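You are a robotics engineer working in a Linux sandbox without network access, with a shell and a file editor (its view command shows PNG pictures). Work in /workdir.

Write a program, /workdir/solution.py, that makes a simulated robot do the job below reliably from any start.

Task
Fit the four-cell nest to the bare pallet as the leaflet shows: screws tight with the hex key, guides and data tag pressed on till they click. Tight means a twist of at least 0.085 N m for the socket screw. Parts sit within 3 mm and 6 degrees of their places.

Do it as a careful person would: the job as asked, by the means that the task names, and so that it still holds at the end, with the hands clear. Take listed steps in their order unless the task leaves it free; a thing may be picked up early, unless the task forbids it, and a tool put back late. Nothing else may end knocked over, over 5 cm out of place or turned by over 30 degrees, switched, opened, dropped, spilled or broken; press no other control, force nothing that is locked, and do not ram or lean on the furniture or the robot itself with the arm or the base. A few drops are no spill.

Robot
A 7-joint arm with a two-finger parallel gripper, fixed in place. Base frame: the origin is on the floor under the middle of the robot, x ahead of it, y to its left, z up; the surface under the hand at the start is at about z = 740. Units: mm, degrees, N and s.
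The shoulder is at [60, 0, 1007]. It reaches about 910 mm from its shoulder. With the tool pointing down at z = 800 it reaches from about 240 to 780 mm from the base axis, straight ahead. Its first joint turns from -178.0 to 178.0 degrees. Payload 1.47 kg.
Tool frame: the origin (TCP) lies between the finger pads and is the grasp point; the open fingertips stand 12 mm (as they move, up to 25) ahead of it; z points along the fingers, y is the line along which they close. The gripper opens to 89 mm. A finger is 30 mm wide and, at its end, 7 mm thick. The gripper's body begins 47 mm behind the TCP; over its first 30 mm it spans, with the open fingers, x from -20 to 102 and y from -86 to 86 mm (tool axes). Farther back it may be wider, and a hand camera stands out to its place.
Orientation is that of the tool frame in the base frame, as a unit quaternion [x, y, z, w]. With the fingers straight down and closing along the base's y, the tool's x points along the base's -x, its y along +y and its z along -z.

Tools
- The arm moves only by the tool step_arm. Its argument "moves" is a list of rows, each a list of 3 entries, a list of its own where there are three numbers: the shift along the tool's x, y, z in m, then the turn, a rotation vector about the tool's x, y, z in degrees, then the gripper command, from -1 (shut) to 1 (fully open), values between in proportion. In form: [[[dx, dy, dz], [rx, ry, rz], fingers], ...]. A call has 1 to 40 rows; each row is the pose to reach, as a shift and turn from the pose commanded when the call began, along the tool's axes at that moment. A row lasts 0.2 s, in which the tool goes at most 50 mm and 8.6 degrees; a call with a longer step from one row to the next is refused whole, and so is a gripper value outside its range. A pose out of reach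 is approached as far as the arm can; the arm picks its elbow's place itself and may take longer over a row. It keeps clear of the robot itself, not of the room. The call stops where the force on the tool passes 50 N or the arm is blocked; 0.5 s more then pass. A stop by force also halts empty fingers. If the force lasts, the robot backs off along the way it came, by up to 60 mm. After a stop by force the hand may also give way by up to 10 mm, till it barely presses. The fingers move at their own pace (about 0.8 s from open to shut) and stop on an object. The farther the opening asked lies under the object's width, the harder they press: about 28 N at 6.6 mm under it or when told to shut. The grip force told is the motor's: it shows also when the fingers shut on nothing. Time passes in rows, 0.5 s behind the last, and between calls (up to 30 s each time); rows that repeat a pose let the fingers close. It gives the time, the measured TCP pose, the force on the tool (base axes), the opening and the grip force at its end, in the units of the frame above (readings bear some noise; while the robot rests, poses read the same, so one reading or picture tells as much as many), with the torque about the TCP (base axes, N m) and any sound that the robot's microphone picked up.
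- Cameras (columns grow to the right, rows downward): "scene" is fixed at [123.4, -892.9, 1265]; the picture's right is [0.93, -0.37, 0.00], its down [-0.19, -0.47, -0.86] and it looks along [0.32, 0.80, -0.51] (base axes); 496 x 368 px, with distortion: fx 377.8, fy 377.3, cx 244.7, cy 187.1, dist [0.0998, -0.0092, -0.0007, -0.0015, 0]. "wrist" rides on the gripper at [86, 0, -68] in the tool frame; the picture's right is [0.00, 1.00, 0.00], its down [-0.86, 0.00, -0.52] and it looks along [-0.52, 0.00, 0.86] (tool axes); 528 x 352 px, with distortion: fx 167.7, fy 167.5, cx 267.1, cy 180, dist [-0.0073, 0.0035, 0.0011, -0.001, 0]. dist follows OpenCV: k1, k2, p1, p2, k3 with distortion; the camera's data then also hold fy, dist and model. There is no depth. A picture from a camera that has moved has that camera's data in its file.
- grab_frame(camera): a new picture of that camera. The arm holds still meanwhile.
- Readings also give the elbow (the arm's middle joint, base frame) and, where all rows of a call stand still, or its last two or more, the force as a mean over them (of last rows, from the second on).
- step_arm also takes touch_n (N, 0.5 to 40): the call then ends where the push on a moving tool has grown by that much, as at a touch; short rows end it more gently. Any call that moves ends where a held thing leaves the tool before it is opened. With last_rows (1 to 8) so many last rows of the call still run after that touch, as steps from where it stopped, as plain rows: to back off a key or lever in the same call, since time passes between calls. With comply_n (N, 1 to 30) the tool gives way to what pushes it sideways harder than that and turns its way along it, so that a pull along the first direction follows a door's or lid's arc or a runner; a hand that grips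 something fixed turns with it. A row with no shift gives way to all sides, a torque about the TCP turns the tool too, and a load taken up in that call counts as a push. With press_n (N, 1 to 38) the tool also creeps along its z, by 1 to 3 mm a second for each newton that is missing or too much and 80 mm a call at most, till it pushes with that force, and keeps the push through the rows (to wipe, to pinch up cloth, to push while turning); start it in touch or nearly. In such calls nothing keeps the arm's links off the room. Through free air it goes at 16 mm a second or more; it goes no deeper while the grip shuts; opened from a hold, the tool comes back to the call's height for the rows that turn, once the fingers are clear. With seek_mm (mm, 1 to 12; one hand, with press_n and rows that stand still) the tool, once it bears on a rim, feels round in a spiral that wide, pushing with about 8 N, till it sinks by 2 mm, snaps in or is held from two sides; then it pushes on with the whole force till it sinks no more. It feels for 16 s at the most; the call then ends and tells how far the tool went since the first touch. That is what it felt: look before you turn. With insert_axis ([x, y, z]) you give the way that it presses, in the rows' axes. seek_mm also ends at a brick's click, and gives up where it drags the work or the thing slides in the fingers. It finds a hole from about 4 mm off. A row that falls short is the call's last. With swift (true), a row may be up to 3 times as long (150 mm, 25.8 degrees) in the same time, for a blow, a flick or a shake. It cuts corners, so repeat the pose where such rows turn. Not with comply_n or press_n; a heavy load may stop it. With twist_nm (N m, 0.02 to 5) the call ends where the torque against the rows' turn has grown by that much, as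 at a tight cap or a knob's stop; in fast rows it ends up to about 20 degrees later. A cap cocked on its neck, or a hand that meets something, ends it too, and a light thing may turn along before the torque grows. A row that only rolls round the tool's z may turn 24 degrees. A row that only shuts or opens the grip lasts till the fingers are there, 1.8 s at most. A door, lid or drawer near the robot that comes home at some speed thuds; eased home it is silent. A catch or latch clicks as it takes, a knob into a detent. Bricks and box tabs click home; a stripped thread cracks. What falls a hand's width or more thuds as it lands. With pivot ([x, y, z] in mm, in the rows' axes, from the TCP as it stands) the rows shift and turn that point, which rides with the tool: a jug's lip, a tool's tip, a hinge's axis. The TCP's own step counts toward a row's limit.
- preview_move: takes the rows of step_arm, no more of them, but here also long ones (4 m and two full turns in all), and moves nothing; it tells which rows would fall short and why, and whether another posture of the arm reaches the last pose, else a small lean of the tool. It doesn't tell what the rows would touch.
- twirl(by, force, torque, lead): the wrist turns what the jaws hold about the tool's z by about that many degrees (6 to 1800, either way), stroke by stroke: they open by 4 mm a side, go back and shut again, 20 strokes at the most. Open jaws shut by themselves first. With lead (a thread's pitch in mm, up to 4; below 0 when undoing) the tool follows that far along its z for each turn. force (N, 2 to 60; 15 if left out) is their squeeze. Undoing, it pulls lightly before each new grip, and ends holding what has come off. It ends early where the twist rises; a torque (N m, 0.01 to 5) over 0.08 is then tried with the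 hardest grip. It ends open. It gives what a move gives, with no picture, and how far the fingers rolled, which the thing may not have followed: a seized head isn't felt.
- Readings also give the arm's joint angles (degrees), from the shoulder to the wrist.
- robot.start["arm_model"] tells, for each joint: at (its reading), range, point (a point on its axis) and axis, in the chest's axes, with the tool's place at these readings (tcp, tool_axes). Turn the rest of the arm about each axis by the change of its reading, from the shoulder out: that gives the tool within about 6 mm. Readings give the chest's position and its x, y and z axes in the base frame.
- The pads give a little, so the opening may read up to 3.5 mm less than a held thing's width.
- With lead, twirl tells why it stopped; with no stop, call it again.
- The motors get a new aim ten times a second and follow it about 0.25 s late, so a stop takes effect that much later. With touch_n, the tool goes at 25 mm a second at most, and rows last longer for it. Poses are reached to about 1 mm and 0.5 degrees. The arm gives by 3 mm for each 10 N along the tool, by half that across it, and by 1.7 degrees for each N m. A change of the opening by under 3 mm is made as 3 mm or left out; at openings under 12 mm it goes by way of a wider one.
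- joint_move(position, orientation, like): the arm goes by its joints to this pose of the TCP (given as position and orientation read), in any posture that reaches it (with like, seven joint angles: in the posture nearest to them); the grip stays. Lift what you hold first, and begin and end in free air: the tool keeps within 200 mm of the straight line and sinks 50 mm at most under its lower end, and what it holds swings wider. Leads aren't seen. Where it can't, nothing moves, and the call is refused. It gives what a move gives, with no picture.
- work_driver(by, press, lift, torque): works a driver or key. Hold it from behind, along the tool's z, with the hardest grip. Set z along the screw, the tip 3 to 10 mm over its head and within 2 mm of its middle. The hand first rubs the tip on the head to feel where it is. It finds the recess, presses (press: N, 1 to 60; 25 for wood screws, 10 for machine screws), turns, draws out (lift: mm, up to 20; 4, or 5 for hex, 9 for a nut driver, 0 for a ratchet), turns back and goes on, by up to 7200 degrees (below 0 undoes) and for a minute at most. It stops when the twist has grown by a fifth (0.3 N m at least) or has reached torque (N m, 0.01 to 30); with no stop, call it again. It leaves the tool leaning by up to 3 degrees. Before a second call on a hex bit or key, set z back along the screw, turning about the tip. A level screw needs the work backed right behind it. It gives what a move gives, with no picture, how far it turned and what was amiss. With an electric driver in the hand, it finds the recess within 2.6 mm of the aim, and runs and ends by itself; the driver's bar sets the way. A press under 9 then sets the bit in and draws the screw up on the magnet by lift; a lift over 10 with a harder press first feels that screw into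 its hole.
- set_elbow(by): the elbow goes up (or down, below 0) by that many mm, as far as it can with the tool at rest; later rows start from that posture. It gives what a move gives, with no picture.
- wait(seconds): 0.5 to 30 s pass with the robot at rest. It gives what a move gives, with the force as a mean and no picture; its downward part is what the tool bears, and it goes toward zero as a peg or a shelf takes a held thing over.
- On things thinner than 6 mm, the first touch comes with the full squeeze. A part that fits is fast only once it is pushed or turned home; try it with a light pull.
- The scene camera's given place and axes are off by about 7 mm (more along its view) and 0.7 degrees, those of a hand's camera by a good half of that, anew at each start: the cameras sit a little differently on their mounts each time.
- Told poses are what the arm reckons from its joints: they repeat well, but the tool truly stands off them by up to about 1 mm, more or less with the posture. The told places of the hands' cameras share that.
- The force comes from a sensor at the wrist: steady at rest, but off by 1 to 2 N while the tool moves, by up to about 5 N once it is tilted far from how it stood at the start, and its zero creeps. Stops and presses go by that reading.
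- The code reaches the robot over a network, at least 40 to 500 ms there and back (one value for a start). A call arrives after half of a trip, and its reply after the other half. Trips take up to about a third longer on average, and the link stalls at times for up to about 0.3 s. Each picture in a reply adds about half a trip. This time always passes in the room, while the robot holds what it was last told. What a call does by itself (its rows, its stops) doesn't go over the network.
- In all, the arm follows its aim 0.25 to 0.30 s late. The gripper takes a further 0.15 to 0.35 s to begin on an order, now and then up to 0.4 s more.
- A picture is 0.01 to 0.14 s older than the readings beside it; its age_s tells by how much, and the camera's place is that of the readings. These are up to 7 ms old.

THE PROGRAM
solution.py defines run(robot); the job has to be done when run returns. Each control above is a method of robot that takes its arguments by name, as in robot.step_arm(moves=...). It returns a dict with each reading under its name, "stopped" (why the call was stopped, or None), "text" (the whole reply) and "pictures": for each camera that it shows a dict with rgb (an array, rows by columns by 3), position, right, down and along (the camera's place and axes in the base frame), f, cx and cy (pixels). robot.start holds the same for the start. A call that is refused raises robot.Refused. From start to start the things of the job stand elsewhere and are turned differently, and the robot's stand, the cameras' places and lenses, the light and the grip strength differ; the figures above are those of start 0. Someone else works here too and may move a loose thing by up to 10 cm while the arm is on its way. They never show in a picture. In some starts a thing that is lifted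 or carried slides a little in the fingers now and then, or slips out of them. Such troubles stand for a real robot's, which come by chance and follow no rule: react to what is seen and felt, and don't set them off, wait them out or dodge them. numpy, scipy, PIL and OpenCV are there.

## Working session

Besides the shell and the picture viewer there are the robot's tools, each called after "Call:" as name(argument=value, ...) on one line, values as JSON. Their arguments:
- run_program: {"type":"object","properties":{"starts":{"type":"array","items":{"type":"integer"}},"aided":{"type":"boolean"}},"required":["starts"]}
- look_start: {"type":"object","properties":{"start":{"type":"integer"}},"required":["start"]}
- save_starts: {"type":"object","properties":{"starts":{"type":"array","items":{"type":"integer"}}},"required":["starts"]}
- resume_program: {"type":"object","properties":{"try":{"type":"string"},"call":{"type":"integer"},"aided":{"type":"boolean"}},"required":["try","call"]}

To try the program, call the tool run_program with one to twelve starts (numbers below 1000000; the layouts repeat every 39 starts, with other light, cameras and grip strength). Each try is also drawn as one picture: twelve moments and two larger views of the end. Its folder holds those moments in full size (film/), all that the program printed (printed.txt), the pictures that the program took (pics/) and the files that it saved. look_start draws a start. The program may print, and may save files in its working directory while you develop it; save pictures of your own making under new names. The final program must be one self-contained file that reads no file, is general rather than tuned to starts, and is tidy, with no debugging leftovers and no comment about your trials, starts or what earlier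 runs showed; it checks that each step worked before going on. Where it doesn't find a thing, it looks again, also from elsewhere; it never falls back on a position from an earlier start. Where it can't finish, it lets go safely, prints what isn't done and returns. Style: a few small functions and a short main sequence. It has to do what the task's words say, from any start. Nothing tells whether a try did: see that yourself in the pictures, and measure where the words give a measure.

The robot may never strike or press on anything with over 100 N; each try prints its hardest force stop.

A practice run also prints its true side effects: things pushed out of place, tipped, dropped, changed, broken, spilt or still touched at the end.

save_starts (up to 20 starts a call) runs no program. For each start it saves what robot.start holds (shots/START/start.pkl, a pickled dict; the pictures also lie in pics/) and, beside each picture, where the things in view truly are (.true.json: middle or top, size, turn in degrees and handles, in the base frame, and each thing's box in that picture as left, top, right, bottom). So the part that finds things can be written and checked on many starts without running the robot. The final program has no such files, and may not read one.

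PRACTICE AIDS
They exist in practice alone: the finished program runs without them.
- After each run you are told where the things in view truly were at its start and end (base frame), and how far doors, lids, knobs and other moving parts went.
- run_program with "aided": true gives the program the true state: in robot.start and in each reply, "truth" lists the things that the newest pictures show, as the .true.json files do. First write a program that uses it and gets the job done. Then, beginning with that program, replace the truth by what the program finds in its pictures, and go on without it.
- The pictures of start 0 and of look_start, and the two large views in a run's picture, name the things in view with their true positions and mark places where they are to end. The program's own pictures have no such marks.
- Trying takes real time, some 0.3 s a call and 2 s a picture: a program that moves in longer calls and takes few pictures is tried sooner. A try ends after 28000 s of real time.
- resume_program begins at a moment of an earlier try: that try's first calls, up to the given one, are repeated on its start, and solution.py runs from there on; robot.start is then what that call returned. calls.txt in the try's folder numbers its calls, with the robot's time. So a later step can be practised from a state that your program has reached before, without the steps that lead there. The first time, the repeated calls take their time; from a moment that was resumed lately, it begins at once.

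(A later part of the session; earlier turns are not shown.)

```bash
cd /workdir && cat src/h_planning.py; cat dev_hooks.py dev_trace.py exp_full.py
```

```text
# ---------------------------------------------------------------- planning grasps

LEANS = np.arange(-180, 180, 7.5)
APPROACH = 45.0


def hides_shaft(holds):
    """Whether the key's handle hides the end of its shaft from the camera, for tool poses in its frame."""
    eyes = holds[..., :3, :3] @ HAND_CAMERA + holds[..., :3, 3]
    return KEY_HANDLE.ray_hits(KEY_TIP + 6 * Z, eyes.reshape(-1, 3)).reshape(eyes.shape[:-1]) < 1


class Holds:
    """The ways to pinch a part across one width: tool poses in its frame, by lean and by place on the pads."""

    def __init__(self, width, axes, middle, patch, across, depths, least=0.4, extra=0.0, firm=True, clear_of=None):
        self.width, self.firm = width, firm
        spots = [(s * x, 0, fingertip(width) - depth) for x in across for s in (-1, 1)[x == 0:] for depth in depths]
        self.poses = np.array([[pose(middle) @ axes @ tool_axes(0, lean) @ pose(np.negative(spot)) for spot in spots]
                               for lean in LEANS])
        contact = apply(pose(middle) @ axes, [(x, 0, z) for x in np.linspace(-1, 1, 9) * patch[0]
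                                              for z in np.linspace(-1, 1, 9) * patch[1]])
        on_pad = np.einsum('aoij,nj->aoni', inverse(self.poses)[..., :3, :], np.c_[contact, np.ones(len(contact))])
        depth = fingertip(width) - on_pad[..., 2]
        inset = np.minimum(PAD_HALF_WIDTH - np.abs(on_pad[..., 0]), np.minimum(depth, 36 - depth))
        cover = np.clip(inset / 2.5, 0, 1).mean(-1)
        cover /= cover.max()
        self.costs = np.where(cover >= least, extra + 2.5 * (1 - cover) + np.abs(spots)[:, 0] / 40, np.inf)
        if clear_of is not None:
            self.costs[hand_boxes(width).at(self.poses).gap(clear_of, 3.0) < 3] = np.inf
        if clear_of is SHAFT_END:
            self.costs += 1.5 * hides_shaft(self.poses)


ACROSS, LENGTHWISE, ENDWISE, REVERSED = np.eye(4), turn(Z * 90), turn(X * 90), turn(Z * 180)


def slanting_holds(length, thickness, depths):
    """Holds at any angle to a lying pin, which swings into line as the fingers shut."""
    return [Holds(length * abs(np.sin(angle)) + thickness * np.cos(angle), turn(X * np.degrees(angle)), (0, 0, 0), (0, 0),
                  (0, 5, 9), depths, extra=7.0, firm=False) for angle in np.radians([*range(-75, -10, 15), *range(15, 91, 15)])]


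HOLDS = {
    RAIL: [Holds(28, ACROSS, (x, 0, 0), (20, 11), (0,), (2, 5, 7, 9), 0.5, abs(x) / 25) for x in (0, -25, 25, -50, 50)]
          + [Holds(width, axes, (x, 0, 0), (20, 12), (0,), (-4, -2, 0, 4), 0.3, 3 + abs(x) / 25, False)
             for width, axes in ((28, ACROSS), (22, ENDWISE)) for x in (0, -50, 50)],
    GUIDE: [Holds(18, ACROSS, (0, 0, -2), (22, 18), (0, 12), (-6, 0, 6, 12), 0.3),
            Holds(64, LENGTHWISE, (0, 0, -2), (9, 18), (0, 6, 11, 16), (-4, 0, 3, 6, 9, 13), 0.25),
            Holds(40, ENDWISE, (0, 0, 0), (22, 5), (0, 12), (2, 6, 12), 0.3, 0.5)],
    TAG: [Holds(32, ACROSS, (0, 0, 0), (0, 7), (0, 6, 9, 11), (3, 4.5, 6, 10, 14)),
          Holds(16, ENDWISE, (0, 0, 0), (10, 10), (0,), (3, 8, 13), 0.3, 0.5)],
    PEG: [Holds(20, ACROSS, (0, 0, 4), (0, 11), (0, 5, 8, 11), (0, 3, 5, 8, 12))] + slanting_holds(38, 18, (3, 6)),
    POST: [Holds(16, ACROSS, (0, 0, 3), (0, 8), (0, 5, 8, 10, 12), (0, 3, 4.5, 6, 9, 12))] + slanting_holds(32, 14, (3, 5)),
    SCREW: [Holds(10, ACROSS, (0, 0, 14), (0, 3), (0, 7, 10, 11, 12, 13), (1.4, 2, 2.6, 3.2, 3.8, 4.4, 6)),
            Holds(10, ACROSS, (0, 0, 2), (0, 4), (0, 7, 11, 13), (1, 1.6, 2.2, 2.8, 3.4), extra=1.5, firm=False),
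            Holds(34, ENDWISE, (0, 0, 0), (0, 0), (0, 7, 10, 12, 13), (1, 1.6, 2.2, 2.8, 3.4), extra=1.5, firm=False)]
           + slanting_holds(34, 9, (1.6, 2.4, 3.2)),
    KEY: [Holds(18, axes, (0, 0, 43), (20, 6), (0,), (4, 8, 14), clear_of=SHAFT_END) for axes in (ACROSS, REVERSED)]
         + [Holds(72, axes, (0, 0, 43), (6, 6), (0, 6, 10), (3, 5, 8, 12), 0.4, 0.5, clear_of=SHAFT_END)
            for axes in (LENGTHWISE, LENGTHWISE @ REVERSED)]
         + [Holds(18, axes, (x, 0, 43), (10, 6), (0,), (2, 5), 0.4, 2.0, False, SHAFT_END)
            for axes in (ENDWISE, ENDWISE @ REVERSED) for x in (-22, 22)]
         + [Holds(5.5, axes, (0, 0, -22), (0, 10), (0,), (2, 8), 0.4, 4.0, False, KEY_HANDLE) for axes in (ACROSS, LENGTHWISE)]}


@dataclass
class Plan:
    """A move of a part with one grasp."""
    cost: float
    width: float
    opening: float
    start: np.ndarray       # poses of the part
    goal: np.ndarray
    hold: np.ndarray        # the tool's pose in the part's frame
    joints: tuple           # postures at the start and the goal
    firm: bool              # whether the hold is good enough for fitting


@dataclass
class Scene:
    """What a plan has to keep clear of."""
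    supports: Boxes
    others: Boxes
    failures: list          # tool poses at which something has gone wrong

    def penalty(self, hand, tools):
        """Zero where the hand has room at the tool poses and above them; infinite where it has none."""
        cost = np.full(len(tools), np.inf)
        free = hand.at(tools).gap(self.supports.grown([1.3, 1.3, 0]), 1.0) > 0.3
        if free.any():
            way = np.array([backed(tools[free], height) for height in (0, 12, 26, APPROACH)])
            gap = np.minimum(hand.at(way).gap(self.others, 6.0).min(0),
                             hand.at(raised(tools[free], 6)).gap(self.supports, 6.0))
            cost[free] = np.where(gap > 1.2, ((6 - gap) / 3.5) ** 2, np.inf)
        failed = np.zeros(len(tools))
        for failure in self.failures:
            parallel = np.einsum('nij,ij->nj', tools[:, :3, :3], failure[:3, :3]).min(1) > 0.92
            failed += parallel & (distance(tools[:, :3, 3], failure[:3, 3]) < 40)
        return np.where(failed < 3, cost + 3 * failed, np.inf)


def alike(kind, T, step=15):
    """The poses that are as good as T for the part. The key is to end turned as it began."""
    if not kind.is_round:
        return np.array([T] if kind is KEY and T[2, 2] > 0.95 else [T, T @ REVERSED])
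    level = np.degrees(np.arctan2(T[2, 1], T[2, 0])) if abs(T[2, 2]) < 0.99 else 0
    return np.array([T @ turn(Z * (level + spin)) for spin in range(0, 360, step)])


def postures(model, frames, holds, scene):
    """For each frame and lean: the arm's posture, and a cost that is infinite where there is none."""
    tools = frames[:, None] @ holds.poses[:, holds.costs.min(0).argmin()]
    tilt = np.degrees(np.arctan2(-tools[..., 2, 0], -tools[..., 2, 2]))
    roll = np.abs(np.degrees(np.arcsin(tools[..., 2, 1].clip(-1, 1))))
    usable = (tilt > -72) & (tilt < 54) & (roll < np.clip(roll.min() + 1, 28, 66))
    joints, cost = np.zeros((*tilt.shape, 7)), np.full(tilt.shape, np.inf)
    if usable.any():
        joints[usable], strain = model.solve(tools[usable])
        clear = model.wrist_boxes(joints[usable]).gap(scene.supports + scene.others) > 5
        cost[usable] = np.where(clear, strain, np.inf) + (tilt[usable] / 55) ** 2 + roll[usable] / 8
    return joints, cost


def out_of_reach(model, tools, joints):
    """Zero where the arm reaches the tool poses and the poses above them, else infinite."""
    strain = model.solve([tools, backed(tools, APPROACH), raised(tools, APPROACH)], np.tile(joints, (3, 1)))[1]
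    return np.where(np.isfinite(strain.reshape(3, -1).max(0)), 0, np.inf)


def plan_move(model, kind, starts, goals, scene, firm=True, limit=np.inf):
    """The best move from one of the starts to one of the goals, or None; both are (poses, costs)."""
    best = None
    (starts, start_costs), (goals, goal_costs) = starts, goals
    for holds in HOLDS[kind]:
        if firm and not holds.firm or holds.costs.min() >= limit:
            continue
        pick_joints, pick_cost = postures(model, starts, holds, scene)
        if not np.isfinite(pick_cost).any():
            continue
        put_joints, put_cost = postures(model, goals, holds, scene)
        pick_cost, put_cost = (pick_cost.T + start_costs).T, (put_cost.T + goal_costs).T
        bounds = holds.costs + (pick_cost.min(0) + put_cost.min(0))[:, None]
        openings = [min(holds.width + extra, FULL_OPENING) for extra in (15, 7)]
        hands = [hand_boxes(holds.width, opening) for opening in openings]
        for lean, spot in zip(*np.unravel_index(np.argsort(bounds, None), bounds.shape)):
            if bounds[lean, spot] >= limit:
                break
            hold = holds.poses[lean, spot]
            i, k = np.flatnonzero(np.isfinite(pick_cost[:, lean])), np.flatnonzero(np.isfinite(put_cost[:, lean]))
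            picks = scene.penalty(hands[1], starts[i] @ hold) + 0.7
            if not np.isfinite(picks).any():
                continue
            picks = np.array([scene.penalty(hands[0], starts[i] @ hold), picks])
            puts = scene.penalty(hands[1], goals[k] @ hold) + put_cost[k, lean]
            swing = np.abs(pick_joints[i, None, lean] - put_joints[k, lean]).max(-1) / 400
            total = holds.costs[lean, spot] + (picks.min(0) + pick_cost[i, lean])[:, None] + puts + swing
            if total.min() < limit:
                total += out_of_reach(model, starts[i] @ hold, pick_joints[i, lean])[:, None]
                total += out_of_reach(model, goals[k] @ hold, put_joints[k, lean])
            a, b = np.unravel_index(total.argmin(), total.shape)
            if total[a, b] < limit:
                limit = total[a, b] - 0.25
                best = Plan(total[a, b], holds.width, openings[picks[:, a].argmin()], starts[i[a]], goals[k[b]], hold,
                            (pick_joints[i[a], lean], put_joints[k[b], lean]), holds.firm)
    return best


# ---------------------------------------------------------------- planning pushes

PUSH_LENGTHS = np.r_[0:48:6, 48:170:12].astype(float)


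@dataclass
class Push:
    """A push with a fingertip, which brings a part out of a nook."""
    cost: float
    origin: np.ndarray      # where the part lies
    way: np.ndarray
    opening: float
    start: np.ndarray       # tool poses
    end: np.ndarray
    joints: np.ndarray
    on_shank: bool          # the fingertip draws a screw along by the underside of its head


def push_worth(model, part, way, scene, earlier):
    """For each length of a push: how much room it wins, away from where earlier pushes began.

    It is -inf once the part meets something, or a part that can roll off comes near an edge.
    """
    floor = apply(part.pose, part.kind.points)[:, 2].min()
    walls = (scene.supports + scene.others).above(floor + 1.5)
    shifts = np.array([pose(length * way) for length in PUSH_LENGTHS])
    places = part.place + shifts[:, :3, 3]
    column = sum((part.boxes().at(pose(Z * height)) for height in range(10, 100, 10)), part.boxes())
    gaps = part.boxes().at(shifts).gap(walls, 24.0)
    room = 0.8 * gaps + 0.2 * column.at(shifts).gap(walls, 28.0).clip(0)
    room -= np.maximum(0, distance(places, model.shoulder) - 700) / 2
    room -= sum(np.maximum(0, 10 - distance(places, push.origin) / 2) for push in earlier) * (PUSH_LENGTHS > 0)
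    rolls = part.kind in (POST, PEG, TAG) and abs(part.pose[2, 2]) < 0.5
    free = (gaps > min(gaps[0], 0.5) - 1) & (scene.supports.top(places + 30 * way) > floor - (2 if rolls else 35))
    worth = room - room[0] + np.minimum(PUSH_LENGTHS, 24) / 8 - PUSH_LENGTHS / (8 if rolls else 25)
    return np.where(np.logical_and.accumulate(free) & (PUSH_LENGTHS > 10), worth, -np.inf)


def push_levels(part):
    """The heights at which a fingertip can get behind a part, with their costs."""
    bottom, top = np.sort(apply(part.pose, part.kind.points)[:, 2])[[0, -1]]
    ledge = apply(part.pose, part.kind.solids[0])[:, 2].min()
    if part.kind is not SCREW:
        return [(bottom + 1.2, 0)] + [(top - 4, 3)] * int(top - bottom < 24)
    return [(top - 7, 0)] if part.pose[2, 2] < -0.85 else [(bottom + 1.2, 0)] + [(ledge + 1.2, 0.5)] * int(ledge > bottom + 2)


def push_starts(part, way, opening, turns, on_shank):
    """Tool poses with a fingertip behind the part or on a screw's shank, their costs, and how far they keep the part."""
    aside, points = np.cross(Z, way), apply(part.pose, part.kind.points)
    if on_shank:
        rear = middle = apply(part.pose, (0, 0, 6))
        levels = [(rear[2] + 3, 1)]
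    else:
        rear = points[points @ way < (points @ way).min() + 1].mean(0) - 3 * way
        middle, levels = apply(part.pose, part.kind.solids[0].mean(0) / 2), push_levels(part)
    fingers = np.array(list(itertools.product(np.linspace(-1, 1, 13) * PAD_HALF_WIDTH,
                                              np.outer((-1, 1), opening / 2 + np.array([0, 3.5, 7])).ravel(),
                                              fingertip(opening) - np.arange(0, 20, 2.5))))
    starts = []
    for T in turns:
        ahead, across, up = (apply(T, fingers) @ np.c_[way, aside, Z]).T
        low, rim = (up < up.min() + rise for rise in ((1.5, 4) if on_shank else (5, 9)))
        face = across[low & (ahead > ahead[low].max() - 2)]
        for offset in np.arange(face.min() + 1, face.max(), 1.5) if np.ptp(face) > 2 else face[:1]:
            spots = offset + np.array([0, (middle - rear) @ aside])
            margin = max(0, min(spots.min() - face.min(), face.max() - spots.max()))
            shift = rear * [1, 1, 0] - offset * aside - ahead[rim].max() * way
            starts += [(pose(shift + (level - up.min()) * Z) @ T, cost + 8 / (2 + margin), 30 + 24 * margin) for level, cost in levels]
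    return map(np.array, zip(*starts))


def plan_push(model, part, yaw, scene, earlier):
    """The push that gives the part most room, or None. Edges near by are taken to run along yaw."""
    sides = yaw + np.arange(0, 360, 22.5)
    ways = [(turn(Z * side)[:3, 0], False) for side in sides]
    if part.kind is SCREW and abs(part.pose[2, 2]) < 0.5:
        ways.append((unit(part.pose[:3, 2] * [1, 1, 0]), True))
    in_vain = [push.way for push in earlier if distance(push.origin, part.place) < 8]
    worths = [push_worth(model, part, way, scene, earlier) - 6 * sum(way @ other > 0.95 for other in in_vain) for way, _ in ways]
    best, limit, obstacles = None, np.inf, scene.supports + scene.others
    for k in sorted(range(len(ways)), key=lambda k: -worths[k].max()):
        way, on_shank = ways[k]
        for opening, rolls in ((0, (0,)), (50, (-16, 16))):
            if 2 - worths[k].max() + opening / 50 >= limit:
                break
            turns = [tool_axes(side, tilt) @ turn(X * roll) for side in [*sides, *heading(way) + np.arange(0, 360, 90) * on_shank]
                     for tilt in (0, -25, 25, -40, -55) for roll in rolls]
            hand = hand_boxes(opening)
            tools, costs, keeps = push_starts(part, way, opening, turns, on_shank)
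            costs += scene.penalty(hand, tools) + opening / 50 + angle_between(tools[:, :3, 2], -Z) / 25
            costs += np.random.uniform(0, len(in_vain), len(costs))
            good = np.argsort(costs)[:min(200, np.isfinite(costs).sum())]
            if len(good):
                tools, costs = tools[good], costs[good]
                paths = np.array([pose((length + 3) * way) for length in PUSH_LENGTHS]) @ tools[:, None]
                free = hand.at(paths.reshape(-1, 4, 4)).gap(obstacles.grown([1, 1, 0]), 1.0).reshape(paths.shape[:2]) > 0
                worth = np.where(np.logical_and.accumulate(free, 1) & (PUSH_LENGTHS <= keeps[good, None]), worths[k], -np.inf)
                ends = paths[np.arange(len(paths)), worth.argmax(1)]
                joints, strain = model.solve(backed(tools, APPROACH))
                costs += strain + model.solve(tools, joints)[1] + model.solve(ends, joints)[1] - worth.max(1)
                costs[model.wrist_boxes(joints).gap(obstacles, 80.0) < 10] = np.inf
                i = costs.argmin()
                if costs[i] < limit:
                    limit, best = costs[i], Push(costs[i], part.place, way, opening, tools[i], ends[i], joints[i], on_shank)
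    return best

# ================= DEV HOOKS
import pickle, time as _time, builtins as _b, sys as _sys
np.set_printoptions(precision=2,suppress=True,linewidth=220)
_LOG=open('log.txt','w'); DEV={'views':0,'truth':{},'t':0.0,'calls':0}
class Watchdog(BaseException): pass
def print(*a): DEV['tries']=DEV.get('tries',0)+(str(a[0])=='trying again:'); _b.print(f"[{DEV['calls']} {DEV['t']:.0f}s]",*a,file=_LOG,flush=True)
_STD=('time_s','position','orientation','wrist_force','moment','width','grasp_force','joint angles','elbow','chest position','chest axes',"joints allow a turn about the tool's z of",'mean force','stops so far')
class Spy:
    def __init__(s,robot): s.r=robot; s.start=robot.start; s.Refused=robot.Refused; s.note(robot.start)
    def note(s,r):
        if 'time_s' in r: DEV['t']=r['time_s']
        if r.get('truth'):
            DEV['last_truth']=r['truth']
            for t in r['truth']:
                if t['name'] in('leaflet','hex key','bare pallet'):
                    o=DEV.get('T'+t['name']); DEV['T'+t['name']]=t
                    if o and t['name']!='hex key' and distance(o['centre'],t['centre'])>1.1 or o and t['name']=='hex key' and t['centre'][2]<798 and (distance(o['centre'],t['centre'])>2.5 or abs(o['yaw']-t['yaw'])>4): print('    MOVED',t['name'],o['centre'],o['yaw'],'->',t['centre'],t['yaw'],t['tilt'])
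            for t in r['truth']: DEV['truth'][(t['name'],tuple(t['centre']))]=t
    def __getattr__(s,n):
        f=getattr(s.r,n)
        def g(**k):
            r=f(**k); s.note(r); DEV['calls']+=1
            if DEV['t']>DEV.get('limit',2900) or DEV.get('tries',0)>DEV.get('maxtries',14): print('WATCHDOG'); raise Watchdog
            if n not in('grab_frame',):
                extra=[x.split('; the commanded')[0].replace('the force on the tool changed by as much as was asked','touch') for x in r['text'].split('\n') if x.split(':')[0] not in _STD and x!='every row is in reach']
                extra=[x for x in extra if not x.endswith(': touch')]
                if extra or DEV.get('verbose'): print('    ',n,{a:b for a,b in k.items() if a in('touch_n','press_n','seek_mm','by','torque')},r.get('position'),'F',r.get('wrist_force'),'w',r.get('width'),extra)
            return r
        return g
_look=Arm.look
def _dev_look(self):
    v=_look(self); v.index=DEV['views']; DEV['views']+=1
    pickle.dump(dict(rgb=v.rgb.astype(np.uint8),told=v.told,focal=v.focal,centre=v.centre,distortion=v.distortion,opening=v.opening,mount=self.mount,correction=self.correction,read_tool=self.tool,truth=DEV.get('last_truth'),call=DEV['calls'],joints=self.joints),open(f'view{v.index:03d}.pkl','wb'))
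    return v
Arm.look=_dev_look
KINDS={k.name:k for k in COUNTS}
def dump_state(st,robot,name):
    arm=st.arm; P=lambda L:[(p.kind.name,p.pose,p.match) for p in L]
    pickle.dump(dict(pallet=st.pallet,rack=st.rack,leaflet=st.leaflet,mount=arm.mount,correction=arm.correction,first=0,loose=P(st.loose),fitted=P(st.fitted),calls=DEV['calls'],opening=arm.opening,truth=list(DEV['truth'].values()),start={k:v for k,v in robot.start.items() if k!='pictures'}),open(name,'wb'))
def restore(robot,path,cls):
    S=pickle.load(open(path,'rb')); now=robot.start
    pic=dict(rgb=np.zeros((4,4,3)),right=X,down=Y,along=Z,position=X,f=1,cx=1,cy=1)
    robot.start={**S['start'],**{k:v for k,v in now.items() if k!='pictures'},'pictures':{'wrist':pic},'arm_model':S['start']['arm_model']}
    arm=Arm(robot); arm.mount=S['mount']; arm.correction=S['correction']; arm.opening=S['opening']; st=cls(arm)
    st.pallet,st.rack,st.leaflet=S['pallet'],S['rack'],S['leaflet']
    st.loose=[Part(KINDS[n],T,m) for n,T,m in S['loose']]; st.fitted=[Part(KINDS[n],T,m) for n,T,m in S['fitted']]
    DEV['calls']=S['calls']
    return st
TNAME={'rail':'nest rail','screw':'socket screw'}
def vs_truth(kind,T,tag='',tool=None):
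    TT=[t for t in DEV.get('last_truth',[]) if t['name']==TNAME.get(kind.name,kind.name)]
    if not TT: return
    t=min(TT,key=lambda t:distance(t['centre'],T[:3,3]))
    print('   ',tag,kind.name,'true-est',t['centre']-T[:3,3],'tilt',t['tilt'],round(angle_between(T[:3,2],Z),1),'yaw',t['yaw'],round(heading(T[:3,0]),1),'' if tool is None else ('in tool',((t['centre']-T[:3,3])@tool[:3,:3]).round(1)))

def uv(st,p): return apply(inverse(st.pallet),p).round()
def tl(T): return round(np.degrees(np.arctan2(-T[2,0],-T[2,2])))
def wrap(cls,name,before=None,after=None):
    f=getattr(cls,name)
    def g(self,*a,**k):
        if before: before(self,*a,**k)
        r=f(self,*a,**k)
        if after: after(self,r,*a,**k)
        return r
    g.__name__=name; setattr(cls,name,g)
def _snap(s,r,step,slot=None):
    if slot is None: return
    DEV.pop('drive',None); dump_state(s,s.arm.robot,f"state{DEV['calls']}.pkl"); vs_truth(slot.kind,slot.pose,'DONE')
wrap(Job,'persist',lambda s,step,slot=None:print('===',step.__name__,*(() if slot is None else (slot.kind.name,uv(s,slot.pose[:3,3])))),_snap)
wrap(Job,'set_up',None,lambda s,r:(dump_state(s,s.arm.robot,'state.pkl'),print('set up',[(p.kind.name[-5:],uv(s,p.place).tolist(),round(p.match,2)) for p in s.loose],'MISSING',{k.name:s.missing(k) for k in COUNTS if s.missing(k)})))
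wrap(Job,'take',lambda s,p,pl:print('take',p.kind.name,uv(s,p.place),'m%.2f'%p.match,'cost %.1f'%pl.cost,'w',pl.width,pl.opening,'tilts',tl(pl.start@pl.hold),tl(pl.goal@pl.hold),'to',uv(s,pl.goal[:3,3]),'view',DEV['views']),lambda s,r,p,pl:print('   width',s.arm.width))
wrap(Job,'shove',lambda s,p,pu:print('SHOVE',p.kind.name,uv(s,p.place),uv(s,pu.end[:3,3])-uv(s,pu.start[:3,3]),pu.on_shank,pu.opening,tl(pu.start)))
wrap(Job,'clear_away',lambda s,p:print('CLEAR',p.kind.name,uv(s,p.place)))
wrap(Job,'look_for_missing',lambda s,*a:print('LOOK FOR',{k.name:s.missing(k) for k in COUNTS if s.missing(k)},'view',DEV['views']),lambda s,r,*a:print('   still missing',{k.name:s.missing(k) for k in COUNTS if s.missing(k)}))
wrap(Job,'fit_near',None,lambda s,r,p,V,*a:print('    near',V[0].index,(r.place-p.place).round(1),'m%.2f'%r.match))
wrap(Job,'feel_down',None,lambda s,r,*a:print('    felt',r if r is None else round(r,1)))
wrap(Arm,'press',lambda s,*a,**k:DEV.update(p0=s.tool[:3,3].copy()),lambda s,r,*a,**k:print('    pressed',a,k,(s.tool[:3,3]-DEV['p0']).round(1),s.force))
def _hold(st):
    arm=st.arm; DEV['load0']=arm.load.pose.copy()
    if arm.load.kind is KEY: return
    v=arm.look(); T=v.tool@arm.load.pose; vs_truth(arm.load.kind,T,'hold',v.tool)
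    v.hand=v.hand.grown(-1.5)
    f=fit_rail(T,[v],st.blockers()) if arm.load.kind is RAIL else fit_outline(arm.load.kind,T,[v],st.blockers(),FREE*20,(3,2,1.5))
    print('    inhand fit',v.index,((f.place-T[:3,3])@v.tool[:3,:3]).round(1),rotation_between(T,f.pose).round(1),round(f.match,2),'tilt',tl(v.tool))
    pickle.dump(dict(kind=arm.load.kind.name,load=arm.load.pose,pick=st.taken_by.start@st.taken_by.hold),open(f'hold{v.index:03d}.pkl','wb'))
def _held(st,r):
    arm=st.arm
    if arm.load.kind is KEY and 'drive' not in DEV: print('    key tip in tool',apply(arm.load.pose,KEY_TIP).round(1)); vs_truth(KEY,arm.tool@arm.load.pose,'hold',arm.tool)
wrap(Job,'check_hold',_hold,_held)
wrap(Job,'find_way_in',None,lambda s,r:print('    way in',r))
wrap(Job,'put_back',lambda s:s.arm.load is not None and (print('PUT BACK'),DEV.pop('drive',0)))

def _rub(s,r,tools,force,**k):
    if s.load is not None and s.load.kind is KEY and 'drive' in DEV: print('    rub',len(tools),force,'e',apply(s.load.pose,KEY_TIP).round(1),'hover',DEV['hov'],'aim',(apply(tools[0]@s.load.pose,KEY_TIP)-DEV['drive']).round(1),'end',(apply(s.tool@s.load.pose,KEY_TIP)-DEV['drive']).round(1),s.force,s.twist,bool(r))
wrap(Arm,'rub',lambda s,*a,**k:s.load is not None and DEV.update(hov=(apply(s.tool@s.load.pose,KEY_TIP)-DEV.get('drive',0)).round(1)),_rub)
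wrap(Job,'tighten',lambda s,p:DEV.update(drive0=apply(p.pose,(0,0,17))))
wrap(Job,'key_tip',lambda s:DEV.update(drive=DEV['drive0']))
wrap(Job,'is_tight',None,lambda s,r,t,f:print('    is_tight',r,'eased to',s.arm.twist,'free',f))
_run=run
def run(robot):
    try: _run(Spy(robot))
    except Watchdog: pass
```

```bash
cd /workdir && cat src/e_finding.py; cat t33.py
```

```text
# ---------------------------------------------------------------- finding parts in pictures

CELL = 2.0
TUMBLES = Rotation.random(3000, random_state=0).as_matrix()
EDGE_BIAS = 0.25    # pixels by which blur makes a part look smaller


@dataclass
class Site:
    """What parts can lie on, be hidden by and stand in."""
    supports: Boxes
    blockers: Boxes
    holes: np.ndarray       # the middles of their rims


def yielding(shifts=(), turns=(), lever=0 * Z):
    """The stiffness of a part that can shift along some axes and turn about others, lever away from its middle."""
    motions = np.array([4 * np.r_[axis, 0, 0, 0] for axis in shifts]
                       + [7 * np.r_[np.radians(np.cross(lever, axis)), axis] for axis in turns])
    return inverse(motions.T @ motions + 1e-5 * np.eye(6))


FREE = yielding((X, Y, Z), (X, Y, Z))
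RESTING = yielding((X, Y), (Z,))


def outline(view, kind, T, obstacles, count=48):
    """The visible points of the part's outline, and the outline's normals there in the picture."""
    hulls, points, normals = [], [], []
    for solid in kind.solids[:kind.shown]:
        corners = apply(T, solid)
        pixels = np.float32(view.project(corners))
        order = cv2.convexHull(pixels, returnPoints=False)[:, 0]
        after = np.roll(order, -1)
        sides = pixels[after] - pixels[order]
        ends = np.cumsum(distance(sides, 0) + 1e-6)
        along = (np.arange(count) + 0.5) / count * ends[-1]
        i = np.searchsorted(ends, along)
        back = ((ends[i] - along) / (distance(sides[i], 0) + 1e-6))[:, None]
        points.append(back * corners[order[i]] + (1 - back) * corners[after[i]])
        normals.append(unit(sides[i] + 1e-9) @ [[0, -1], [1, 0]])
        hulls.append(pixels[order])
    points, normals = np.vstack(points), np.vstack(normals)
    keep = view.shows(points + 1.5 * unit(view.eye - T[:3, 3]) + Z, obstacles)
    if len(hulls) > 1:
        beside = view.project(points) + normals
        keep &= [all(cv2.pointPolygonTest(hull, tuple(p), False) < 0 for hull in hulls) for p in beside]
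    return points[keep], normals[keep]


def edges(view, kind, T, obstacles, reach):
    """Along the outline: how it moves with the pose, how far off the picture's edge is, and how clear that is."""
    points, normals = outline(view, kind, T, obstacles)
    if kind is KEY_SHAFT and len(points) < 16:
        points, normals = outline(view, kind, T, obstacles, 200)
    if len(points) < 12:
        return np.zeros((0, 6)), np.zeros(0), np.zeros(0), np.zeros(0)
    pixels = view.project(points)
    slopes = np.stack([np.sum((view.project(points + axis) - pixels) * normals, 1) for axis in (X, Y, Z)], 1)
    scale = np.median(distance(slopes, 0))
    span = max(2.0, reach * scale)
    steps = np.arange(-np.ceil(span) - 2, np.ceil(span) + 2.1, 0.5)
    profile = sample(view.smooth, pixels[:, None] + steps[:, None] * normals[:, None], cv2.INTER_CUBIC).clip(0)
    likeness = np.log(profile + 8) @ kind.mix
    leaves = np.clip((likeness[:, :-6] - likeness[:, 6:] - 0.1) / 0.25, 0, 1)
    change, steps = distance(profile[:, 2:-4], profile[:, 4:-2]), steps[3:-3] + EDGE_BIAS
    best = (leaves * change * np.exp(-0.5 * (steps / span) ** 2))[:, 1:-1].argmax(1) + 1
    before, peak, after = (change[np.arange(len(best)), best + k] for k in (-1, 0, 1))
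    offsets = steps[best] + np.clip(0.25 * (before - after) / np.minimum(before - 2 * peak + after, -1e-9), -0.5, 0.5)
    clear = leaves[np.arange(len(best)), best]
    motion = np.hstack([slopes, np.radians(np.cross(points - T[:3, 3], slopes))])
    return motion, offsets, clear, np.exp(-(offsets / (0.5 + 0.7 * scale)) ** 2)


def fit_outline(kind, T, views, obstacles, stiffness, reaches=(6, 4, 3, 2, 1.5)):
    """The part whose outline lies best on the pictures' edges, starting from the pose T."""
    for reach in reaches:
        found = [edges(view, kind, T, obstacles, reach) for view in views]
        if kind is KEY:
            found += [edges(view, KEY_SHAFT, T, obstacles + KEY_HANDLE.at(T), reach) for view in views]
        motion, offsets, clear, near = map(np.concatenate, zip(*found))
        step = np.zeros(6)
        for _ in range(3):
            weighted = motion.T * (clear / (1 + ((offsets - motion @ step) / (0.4 * reach)) ** 2))
            step = np.linalg.solve(weighted @ motion + stiffness, weighted @ offsets)
        T = nudged(T, step)
    return Part(kind, T, np.sum(clear * near) / (len(near) + 6))


def best_views(views, kind, T, obstacles, count=4):
    """The views that show most of the part from nearest by."""
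    worth = [len(outline(view, kind, T, obstacles)[0]) / distance(view.eye, T[:3, 3]) for view in views]
    return [views[i] for i in np.argsort(worth)[::-1][:count]]


def agreement(kind, views, points, obstacles):
    """For a map of points: the share of the views that see the kind's colour there."""
    votes = np.array([sample(view.mask(kind.colour), view.project(points)) for view in views])
    likely = votes.sum(0) > 0.5
    shown = np.array([view.shows(points[likely], obstacles) for view in views])
    share = np.zeros(likely.shape, np.float32)
    share[likely] = (votes[:, likely] * shown).sum(0) / (shown.sum(0) + 0.3)
    return share


def footprint(kind, T):
    """A filter that answers 1 to the part's shape from above, and less to larger shapes."""
    middle = int(kind.size * 0.7 / CELL) + 5
    inside = np.zeros((2 * middle + 1,) * 2, np.uint8)
    for solid in kind.solids[:kind.shown]:
        corners = apply(T, solid)[:, :2]
        corners = ((corners - unit(corners - corners.mean(0))) / CELL + middle) * 16
        cv2.fillConvexPoly(inside, cv2.convexHull(np.int32(corners)), 1, shift=4)
    ring = cv2.dilate(inside, np.ones((7, 7))) - cv2.dilate(inside, np.ones((3, 3)))
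    return np.float32(inside / inside.sum() - 0.6 * ring / ring.sum())


def grounded(part, site):
    """The part, without any match where it would hang in the air or be sunk into its support."""
    kind, T = part.kind, part.pose
    if kind in (POST, PEG) and T[2, 2] < -0.95:     # over a hole, it only seems to stand on its head
        T = next((pose((*T[:2, 3], hole[2] + kind.seat)) for hole in site.holes if distance(hole[:2], T[:2, 3]) < 2.5), T)
    foot = apply(T, (0, 0, kind.points[:, 2].min()))
    in_hole = T[2, 2] > 0.85 and distance(site.holes[:, :2], foot[:2]).min() < 6
    points = apply(T, kind.solids[0] if in_hole else kind.points)
    sunk = (site.supports.grown([-2.5, -2.5, 0]).top(points) - points[:, 2]).max()
    slack, allowance = (4.0, 0.12) if kind is KEY else (0, 0)       # the key's thin shaft shines, and fits less well
    possible = sunk < 2.5 + slack and kind.boxes.at(T).gap(site.blockers) < 3.5 + slack
    return Part(kind, raised(T, max(0.0, sunk - slack)), (part.match + allowance) * possible)


def right_way_up(part, views, obstacles):
    """A part whose outline is much the same upside down, turned as the dark holes in one of its faces show."""
    patch = np.array([[(x, y, 0) for x in np.linspace(-1, 1, 7)] for y in np.linspace(-1, 1, 7)])

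    def darkness(T):
        total = 0.0
        for view, dot in itertools.product(views, FACE_DOTS.get(part.kind, [])):
            middle, normal = apply(T, dot), T[:3, 2] * np.sign(dot[2])
            facing = normal @ unit(view.eye - middle)
            if facing > 0.15 and view.shows(middle[None] + normal, obstacles)[0]:
                hole, face = (sample(view.image(GREY), view.project(apply(T, dot + reach * patch))) for reach in (3, 8))
                total += facing * (0.8 - np.percentile(hole, 15) / max(np.median(face), 1))
        return total

    flipped = part.pose @ turn(INVERTED)
    return Part(part.kind, flipped, part.match) if darkness(flipped) > darkness(part.pose) + 0.03 else part


def settle(kind, guesses, views, site):
    """The best fit from resting poses; a leaning pose is taken only where it is clearly better."""
    views = best_views(views, kind, guesses[0], site.blockers)
    fits = sorted((fit_outline(kind, T, views, site.blockers, RESTING) for T in guesses), key=lambda part: -part.match)
    if fits[0].match > 0.3 and len(views) > 1:
        for part in fits[:2]:
            fits.append(fit_outline(kind, part.pose, views, site.blockers, FREE, (4, 3, 2, 1.5, 1.5)))
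            fits[-1].match -= 0.06
    return right_way_up(max((grounded(part, site) for part in fits), key=lambda part: part.match), views, site.blockers)


def bridging(T, obstacles):
    """A rail's level pose T, pitched and raised so that it rests on whatever is under it."""
    along, slopes = np.linspace(-120, 120, 61), np.linspace(-0.4, 0.4, 81)
    heights = obstacles.top(T[:3, 3] + np.outer(along, T[:3, 0]))
    lifts = (heights - np.outer(slopes, along)).max(1)
    i = (lifts + np.abs(slopes)).argmin()
    pitch = np.cross(T[:3, 0], Z) * np.degrees(np.arctan(slopes[i]))
    return nudged(T, np.r_[0, 0, lifts[i] - apply(T, RAIL.points)[:, 2].min(), pitch])


def find_resting(kind, count, views, ground, site):
    """Parts of a kind that rest on the ground, a map of points in rows along y and columns along x."""
    frame = turn(Z * heading(ground[0, 1] - ground[0, 0]))
    share = agreement(kind, views, ground + Z * (4 if kind is SCREW else 13), site.blockers)
    yaws = range(0, 180, 3) if kind is RAIL else range(0, 360, 15)
    laid = [[turn(Z * yaw) @ rest for yaw in ([0] if kind.is_round and abs(rest[2, 2]) > 0.9 else yaws)] for rest in kind.laid(kind.rests)]
    answers = [np.array([cv2.filter2D(share, -1, footprint(kind, T)) for T in poses]) for poses in laid]
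    best = np.max([answer.max(0) for answer in answers], 0)
    parts = []
    for _ in range(count + 8):
        if best.max() < 0.3 or sum(part.match > 0.65 for part in parts) >= count:
            break
        away = distance(ground[..., :2], ground.reshape(-1, 3)[best.argmax(), :2])
        near = away < 0.4 * kind.size
        guesses = []
        for poses, answer in zip(laid, answers):
            i, j = np.unravel_index(answer[:, near].argmax(), (len(poses), near.sum()))
            guess, reverse = (pose(ground[near][j]) @ frame @ poses[k] for k in (i, i - len(poses) // 2))
            guesses += [bridging(guess, site.blockers)] if kind is RAIL else [guess, reverse][:len(poses)]
        part = settle(kind, guesses, views, site)
        best[away < 0.3 * kind.size] = 0
        if part.match > 0.45 and all(part.boxes().gap(other.boxes()) > -4 for other in parts):
            parts.append(part)
            covered = cv2.convexHull(np.int32(apply(inverse(pose(ground[0, 0]) @ frame) @ part.pose, kind.points)[:, :2] / CELL))
            covered = cv2.dilate(cv2.fillConvexPoly(np.zeros(best.shape), covered, 1), np.ones((5, 5))) > 0
            for answer in answers + [best]:
                answer[..., covered] = 0
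    return parts


def sightings(kind, views):
    """Places where lines of sight to patches of the kind's colour meet."""
    lines, places = [], [np.zeros((0, 3))]
    for view in views:
        _, _, stats, middles = cv2.connectedComponentsWithStats(np.uint8(view.mask(kind.colour)))
        lines.append((view.eye, view.rays(middles[stats[:, 4] > 30])))
    for (eye, ours), (other_eye, theirs) in itertools.combinations(lines, 2):
        normals = np.cross(ours[:, None], theirs)
        spread = distance(normals, 0) + 1e-9
        along = np.sum(np.cross(other_eye - eye, theirs) * normals, -1) / spread ** 2
        meet = (np.abs(normals @ (other_eye - eye)) < 6 * spread) & (spread > 0.2) & (np.abs(along - 250) < 200)
        places.append((eye + along[..., None] * ours[:, None])[meet])
    return np.vstack(places)


def attitudes(kind, place, views, obstacles):
    """Poses at any angle that cover the patches of colour round a place, the best first, and the share covered."""
    coloured = np.vstack(kind.solids[:kind.shown])
    middle = coloured.mean(0)
    probes = [(kind.colour, 0.75 * (coloured[::len(coloured) // 40 + 1] - middle))]
    if kind is KEY:
        probes.append((BLACK, np.linspace(KEY_TIP, 25 * Z, 12) - middle))
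    cover = 0
    for colour, points in probes:
        points = place + points @ TUMBLES.transpose(0, 2, 1)
        cover += np.mean([sample(cv2.blur(view.mask(colour), (3, 3)), view.project(points)) for view in views], (0, 2))
    best = cover.argsort()[::-1][:60]
    return [pose(place, R) @ pose(-middle) for R in TUMBLES[best]], cover.max() / len(probes)


def find_leaning(kind, known, views, ground, site):
    """Parts of a kind that lie at any angle, away from the known ones."""
    places = sightings(kind, views)
    places = places[[distance(ground[::8, ::8], place).min() < 100 for place in places]]
    places = places[np.abs(places[:, 2] - site.supports.top(places) - 45) < 50]
    places = places[agreement(kind, views, places[None], site.blockers)[0] > 0.6] if len(places) else places
    found, parts = [], []
    for place in places:
        if all(distance(place, other) > 5 for other in [part.place for part in known] + [other for other, *_ in found]):
            near = [view for view in sorted(views, key=lambda view: distance(view.eye, place))
                    if view.shows(place[None] + 3 * Z, site.blockers)[0]][:3]
            if len(near) > 1 and len(found) < 40:
                found.append((place, near, *attitudes(kind, place, near, site.blockers)))
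    for _, near, poses, cover in sorted(found, key=lambda entry: -entry[3])[:4]:
        guesses = []
        for T in poses if cover > 0.55 else []:
            if all(T[:3, 2] @ other[:3, 2] < 0.9 or not kind.is_round and abs(T[:3, 0] @ other[:3, 0]) < 0.85 for other in guesses):
                guesses.append(T)
        fits = [fit_outline(kind, T, near, site.blockers, FREE, (8, 6, 4, 3, 2, 1.5)) for T in guesses[:7]]
        parts += [right_way_up(grounded(Part(kind, part.pose, part.match - 0.1), site), near, site.blockers) for part in fits]
    return parts


def find_coloured(kind, count, views, ground, site):
    """The count best parts of a kind, at most."""
    parts = find_resting(kind, count, views, ground, site)
    sure = [part for part in parts if part.match > 0.7]
    if len(sure) < count and kind is not RAIL:
        parts += find_leaning(kind, sure, views, ground, site)
    best = []
    for part in sorted(parts, key=lambda part: -part.match):
        if part.match > 0.45 and all(part.boxes().gap(other.boxes()) > -4 for other in best):
            best.append(part)
    return best[:count]


def fit_rail(T, views, obstacles):
    """The rail whose holes lie best on those in the pictures, starting from the pose T."""
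    for search in (8.0, 3.0):
        seen = [(view, *measure_dots(view, T, RAIL_DOTS, search, obstacles)) for view in views]

        def misfit(step):
            errors = [(view.project(apply(nudged(T, step), points)) - pixels).ravel() for view, points, pixels in seen]
            return np.concatenate(errors + [step * [0.01, 0.01, 0.1, 0.3, 0.3, 0.01]])

        fit = least_squares(misfit, np.zeros(6), loss='soft_l1', f_scale=0.4)
        T = nudged(T, fit.x)
    holes = {tuple(point) for _, points, _ in seen for point in points}
    return Part(RAIL, T, len(holes) / 6 * (np.median(np.abs(fit.fun)) < 0.7))


def find_rails(known, views, levels, obstacles):
    """The rails, other than the known ones, that lie on one of the levels."""
    rails = list(known)
    for level, view in itertools.product(levels, views):
        spots = dark_spots(view, level + RAIL_HEIGHT)
        while len(rails) < len(RAIL_PLACES):
            for rail in rails:
                spots = spots[np.abs(apply(inverse(rail.pose), spots)[:, :2] / [130, 20]).max(1) > 1]
            T = find_pattern(spots, RAIL_DOTS, level + RAIL.seat, spare=1, tolerance=2.5)
            rail = None if T is None else fit_rail(T, best_views(views, RAIL, T, obstacles), obstacles)
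            if rail is None or rail.match < 0.8 or any(rail.boxes().gap(other.boxes()) < -3 for other in rails):
                break
            rails.append(rail)
    return rails[len(known):]


def find_leaflet(views, ground):
    """The leaflet's pose, from where its lower edge ends the green mat."""
    green = np.zeros(ground.shape[:2], np.float32)
    for view in views:
        light = view.image(GREY)
        mat = np.pad(np.float32((view.image((-1, 1, 0)) > 0.13 * light) & (light > 40))[1:-1, 1:-1], 1)
        green = np.maximum(green, sample(mat, view.project(ground)))
    middle = 130
    x, y = np.meshgrid(*[np.arange(-middle, middle + 1) * CELL] * 2)
    best = (0, None)
    for yaw in np.arange(-25, 25.1, 0.5):
        along, back = np.moveaxis(np.stack([x, y], -1) @ turn(Z * yaw)[:2, :2], -1, 0)
        depth = np.minimum(210 - np.abs(along), back)
        rim = np.float32(-np.sign(depth) * (np.abs(depth) < 10) * (back < 60))
        answer = cv2.filter2D(green, -1, 2 * rim / np.abs(rim).sum())
        if answer.max() > best[0]:
            place = ground.reshape(-1, 3)[answer.argmax()]
            best = (answer.max(), pose(place) @ turn(Z * (yaw + heading(ground[0, 1] - ground[0, 0]))))
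    return best[1] if best[0] > 0.55 else None


from t23 import *
from t31 import case
import re
ims=[]
for run in sorted(glob.glob('runs/03[789]_start*')):
    run=run[5:]; w=None
    for l in open(f'runs/{run}/log.txt'):
        m=re.search(r'take hex key .* w (\S+) \S+ tilts (\S+) (\S+) to \[(.*?)\]',l)
        if m: w=float(m[1]); goal=np.array(m[4].split(),float); first=True
        m=re.match(r'\[(\d+) .*key tip in tool \[(.*?)\]',l)
        if not m or not first: continue
        first=False; tip=np.array(m[2].split(),float)
        if abs(tip[0])<9: continue
        st,V=case(run,int(m[1])); v=V[1]; v.hand=v.hand.grown(-1.5)
        st.loose=[p for p in st.loose if p.kind is not KEY]
        t=[t for t in v.truth if t['name']=='hex key'][0]
        H=np.vstack([h.poses[np.isfinite(h.costs)] for h in HOLDS[KEY] if h.width==w]); K=v.tool@inverse(H)
        good=K[:,2,2]>0.999; K=K[good]
        if not len(K): print(run,m[1],'none'); continue
        T=K[distance(K[:,:3,3],t['centre']).argmin()]
        x,y,z,_=v.tool[:3].T; ob=st.blockers()
        stay=fit_outline(KEY,T,[v],ob,np.eye(6)*1e9,(1.5,))
        in_pads = yielding([x, y / 3, z], [x / 3, y], apply(v.tool, 12 * Z) - T[:3, 3])
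        fits=[fit_outline(KEY, pose(s * z) @ T, [v], ob, in_pads) for s in (0, 7, 14)]; f=max(fits,key=lambda p:p.match)
        piv=fit_outline(KEY,T,[v],ob,yielding([],[y],apply(v.tool,12*Z)-T[:3,3]))
        h=unit(np.cross(y,Z))
        R=lambda P:'m%.2f tip %.1f %.1f tilt %.1f'%(P.match,(apply(P.pose,KEY_TIP)-t['centre'])@h,(apply(P.pose,KEY_TIP)-t['centre'])@y,P.pose[:3,2]@h*57.3)
        print(run,m[1],w,apply(inverse(v.tool)@T,KEY_TIP).round(),hides_shaft(inverse(T)@v.tool),'true tilt',t['tilt'],'c',((t['centre']-T[:3,3])@h).round(1),'| stay',R(stay),'| fit',R(f),'| pivot',R(piv))
        ims.append(overlay(v,stay,ob,n=300,half=75))
sheet(ims,5)
```

```bash
cd /workdir && cat src/b_models.py; cat ed.py off.py; grep -n viewpoint runs/039_start45/log.txt | cut -c1-300
```

```text
# ---------------------------------------------------------------- the hand

FULL_OPENING = 88.9
PAD_HALF_WIDTH = 15.2
HAND_CAMERA = np.array([86.0, 0, -68])


def fingertip(opening):
    """How far the fingertips stand ahead of the TCP; they swing on 55 mm links."""
    return np.sqrt(55.0 ** 2 - (opening / 2 - 9) ** 2) - 29.9


def finger_boxes(narrow, wide=None):
    """The room that the fingers take while they move between two openings."""
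    wide = narrow if wide is None else wide
    tip = max(fingertip(narrow), fingertip(wide))
    back = min(fingertip(narrow), fingertip(wide))
    extents = []
    for s in (-1, 1):
        extents += [(-PAD_HALF_WIDTH, PAD_HALF_WIDTH, s * narrow / 2, s * (wide / 2 + 7), back - 40, tip),
                    (-11, 11, s * narrow / 2, s * (wide / 2 + 13), back - 40, tip - 8),
                    (-15, 15, s * narrow / 2, s * (wide / 2 + 22), back - 55, tip - 38),
                    (-9, 9, s * 20, s * min(wide / 2 + 54, 88), -100, tip - 51)]
    return Boxes.of(*extents)


PALM = Boxes.of((-23, 23, -52, 52, -75, -46), (-31, 31, -52, 52, -115, -75))
HAND_BODY = (PALM + Boxes.of((-39, 39, -52, 52, -150, -115), (-50, 50, -50, 50, -290, -150),
                             (-57, -30, -22, 22, -118, -79))
             + Boxes.of((-13, 13, -20, 20, -13, 13), (-70, 0, -8, 8, -7, 7)).at(pose((89, 0, -80)) @ turn(-Y * 31)))


def hand_boxes(narrow, wide=None):
    return finger_boxes(narrow, wide) + HAND_BODY


# ---------------------------------------------------------------- the station

# Pallet frame: origin in the middle of its top, x towards the coding holes, the 4 CELLS hole at -y.
BENCH_TOP = 740.0
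PALLET_HEIGHT = 30.0
RAIL_HEIGHT = 22.0
SCREW_HOLES = [(108, 45), (-108, 45), (108, -45), (-108, -45)]
POST_HOLES = [(71, 45), (-71, 45), (71, -45), (-71, -45)]
RAIL_PLACES = [(0, 45), (0, -45)]
GUIDE_PLACES = [(0, 85.5), (0, -85.5)]
FOUR_CELL_HOLE = (180, -40)
TAG_STUD = (-180, 0)
PALLET_DOTS = np.array([(x, y, 0, 3) for x, y in SCREW_HOLES] + [(180, y, 0, 4) for y in (-40, 0, 40)], float)
PALLET_BODY = Boxes.of((-219, 219, -120, 120, -30, 0), (-223, 223, -124, 124, -30, -14))
PALLET_PINS = Boxes.of(*[(x - r, x + r, y - r, y + r, 0, top) for x, y, r, top in
                         [(x, y, 4, 12) for x in (-30, 30) for _, y in RAIL_PLACES]
                         + [(x, y, 3, 10) for x in (-18, 18) for _, y in GUIDE_PLACES] + [(*TAG_STUD, 4, 8)]])

# Rack frame: origin on the bench under the key's stand, axes like the pallet's.
RACK_DOTS = np.array([(x, y, 18, r) for x in (-100, -55) for y, r in ((25, 4.2), (-20, 4.2), (-65, 3.1), (-110, 3.1))]
                     + [(0, -100, 18, 4.2)], float)
RACK_BODY = Boxes.of((-130, 40, -140, 55, 0, 4), (-117.5, -37.5, -127.5, 42.5, 0, 18),
                     (-15, 15, -115, -85, 0, 18), (-15, 15, -15, 15, 0, 40))
KEY_STAND = pose((0, 0, 56)) @ turn(Z * 90)
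STAND_DEPTH = 36.0


# Leaflet frame: origin in the middle of the board's lower edge, y backwards.
LEAFLET_BOXES = (Boxes.of((-213, 213, -3, 8, 0, 300)).at(turn(-X * 26.8))
                 + Boxes.of((-213, 213, 0, 196, 0, 6), (-213, 213, 70, 196, 0, 130)))


# ---------------------------------------------------------------- the parts

def block(*profile):
    """The corners of a body with the given (half length, half width, z) sections."""
    return np.array([(s * x, t * y, z) for x, y, z in profile for s in (-1, 1) for t in (-1, 1)], float)


def turned(*profile):
    """Points on a round body with the given (radius, z) corners."""
    angles = np.radians(np.arange(0, 360, 15))
    return np.array([(r * np.cos(a), r * np.sin(a), z) for r, z in profile for a in angles])


@dataclass(eq=False)
class Kind:
    """A kind of part. Its frame has the origin in the middle, and z up when it is fitted."""
    name: str
    solids: list            # convex pieces
    shown: int              # so many of the pieces have the kind's colour
    colour: object          # a range of hues, BLACK or BEIGE
    mix: tuple              # weights of red, green and blue that make it stand out
    rests: list             # turns that lay it down stably
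    seat: float             # the middle's height over the face that it is fitted on
    is_round: bool = True

    def __post_init__(self):
        self.points = np.vstack(self.solids)
        self.boxes = Boxes.of(*[np.c_[s.min(0), s.max(0)].ravel() for s in self.solids])
        self.size = np.ptp(self.points, axis=0).max()

    def laid(self, turns):
        """Its poses on a level at height zero, for the given turns."""
        return [raised(T, -apply(T, self.points)[:, 2].min()) for T in map(turn, turns)]


BLACK, BEIGE = 'black', 'beige'
UPRIGHT, LYING, ON_END, INVERTED = 0 * X, 90 * X, 90 * Y, 180 * X
RAIL = Kind('rail', [block((122, 14, -11), (122, 14, 11))], 1, BEIGE, (3.5, 0, -3.5), [UPRIGHT, LYING], 11, False)
GUIDE = Kind('side guide', [block((32, 9, -20), (32, 9, 16), (28.3, 5.3, 20))], 1, (97, 112), (-1, 0, 1), [UPRIGHT, LYING, ON_END], 20, False)
TAG = Kind('data tag', [turned((15.5, -8), (16, -7), (16, 6.5), (14.5, 8))], 1, (11, 22), (1, 0, -1), [UPRIGHT, LYING], 8)
PEG = Kind('coding peg', [turned((10, -7), (10, 15), (7.3, 19)), turned((4, -19), (4, -7))], 1, (23, 33), (0, 1, -1),
           [UPRIGHT, LYING, INVERTED], 7)
POST = Kind('stop post', [turned((7.3, -5.5), (8, -4.5), (8, 11.3), (5.7, 16)), turned((4, -16), (4, -6))], 1, (34, 52), (0, 1, -1),
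            [UPRIGHT, LYING, INVERTED], 4)
SCREW = Kind('screw', [turned((5, 11), (5, 17)), turned((2.4, -17), (3, -16), (3, 11))], 2, BLACK, (-0.3, -0.4, -0.3),
             [85.5 * X, INVERTED], -11)
KEY = Kind('hex key', [block((36, 5.5, 34), (32.5, 9, 34), (36, 5.5, 49.5), (32.5, 9, 49.5), (33.5, 3, 52), (30, 6.5, 52)),
                       turned((2.0, -52), (2.6, -51), (2.6, 34))], 1, (166, 184), (1, -1, 0), [86 * X, 68 * Y, INVERTED], 52, False)
KEY_SHAFT = Kind('shaft', KEY.solids[1:], 1, BLACK, SCREW.mix, [], 52)
KEY_TIP = (0, 0, -52)
KEY_HANDLE, SHAFT_END = Boxes.of((-36, 36, -9, 9, 34, 52)), Boxes.of((-3, 3, -3, 3, -52, 10))
RAIL_DOTS = np.array([(s * x, 0, 11, r) for s in (-1, 1) for x, r in ((108, 3.3), (71, 4), (30, 4))], float)
FACE_DOTS = {RAIL: RAIL_DOTS[:, :3], GUIDE: np.array([(-18, 0, -20), (18, 0, -20)]), TAG: np.array([(0, 0, -8)])}


@dataclass(eq=False)
class Part:
    kind: Kind
    pose: np.ndarray
    match: float = 1.0      # how well the pictures agree with it, from 0 to 1

    @property
    def place(self):
        return self.pose[:3, 3]

    def boxes(self):
        return self.kind.boxes.at(self.pose)

    def is_upright_rail(self):
        return self.kind is RAIL and self.pose[2, 2] > 0.8

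    def is_standing_key(self):
        return self.kind is KEY and self.pose[2, 2] > 0.95

    def depth_in_hole(self, supports):
        depth = supports.top(self.place[None])[0] - apply(self.pose, self.kind.points)[:, 2].min()
        return depth if depth > 5 and self.pose[2, 2] > 0.85 else 0

    def pivot(self, supports):
        """Where on its axis it leans about when it stands in a hole."""
        return self.kind.points[:, 2].min() + self.depth_in_hole(supports) / 2


def sub(path,old,new):
    path='/workdir/src/'+path if not path.startswith('/') else path
    s=open(path).read(); assert s.count(old)==1,(path,old[:60],s.count(old)); open(path,'w').write(s.replace(old,new))
def between(path,a,b,new):
    """replace from the start of a up to the start of b"""
    path='/workdir/src/'+path if not path.startswith('/') else path
    s=open(path).read(); assert s.count(a)==1,(a,s.count(a)); i=s.index(a); j=s.index(b,i+1) if b else len(s); open(path,'w').write(s[:i]+new+s[j:])
# offline job from a saved state
from vw import *
KINDS={k.name:k for k in COUNTS}
def offline(run,state,view=None):
    S=pickle.load(open(f'runs/{run}/{state}.pkl','rb'))
    arm=Arm.__new__(Arm); arm.model=Kinematics(S['start']); arm.mount=S['mount']; arm.correction=S['correction']; arm.load=None; arm.opening=arm.width=S['opening']
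    if view is not None:
        d=pickle.load(open(f'runs/{run}/view{view:03d}.pkl','rb')); arm.joints=d['joints']; arm.tool=arm.aim=d['read_tool']; arm.width=d['opening']
    st=Job(arm); st.pallet,st.rack,st.leaflet=S['pallet'],S['rack'],S['leaflet']
    st.loose=[Part(KINDS[n],T,m) for n,T,m in S['loose']]; st.fitted=[Part(KINDS[n],T,m) for n,T,m in S['fitted']]
    return st
def uv(st,p): return apply(inverse(st.pallet),p).round()
def tl(T): return round(np.degrees(np.arctan2(-T[2,0],-T[2,2])))
def view(run,i): return load_view(f'runs/{run}/view{i:03d}.pkl')
366:[864 1644s] another viewpoint is needed: the arm stopped: stopped in row 2: the arm was blocked (arm near the robot's body); the commanded pose is now the measured one
```

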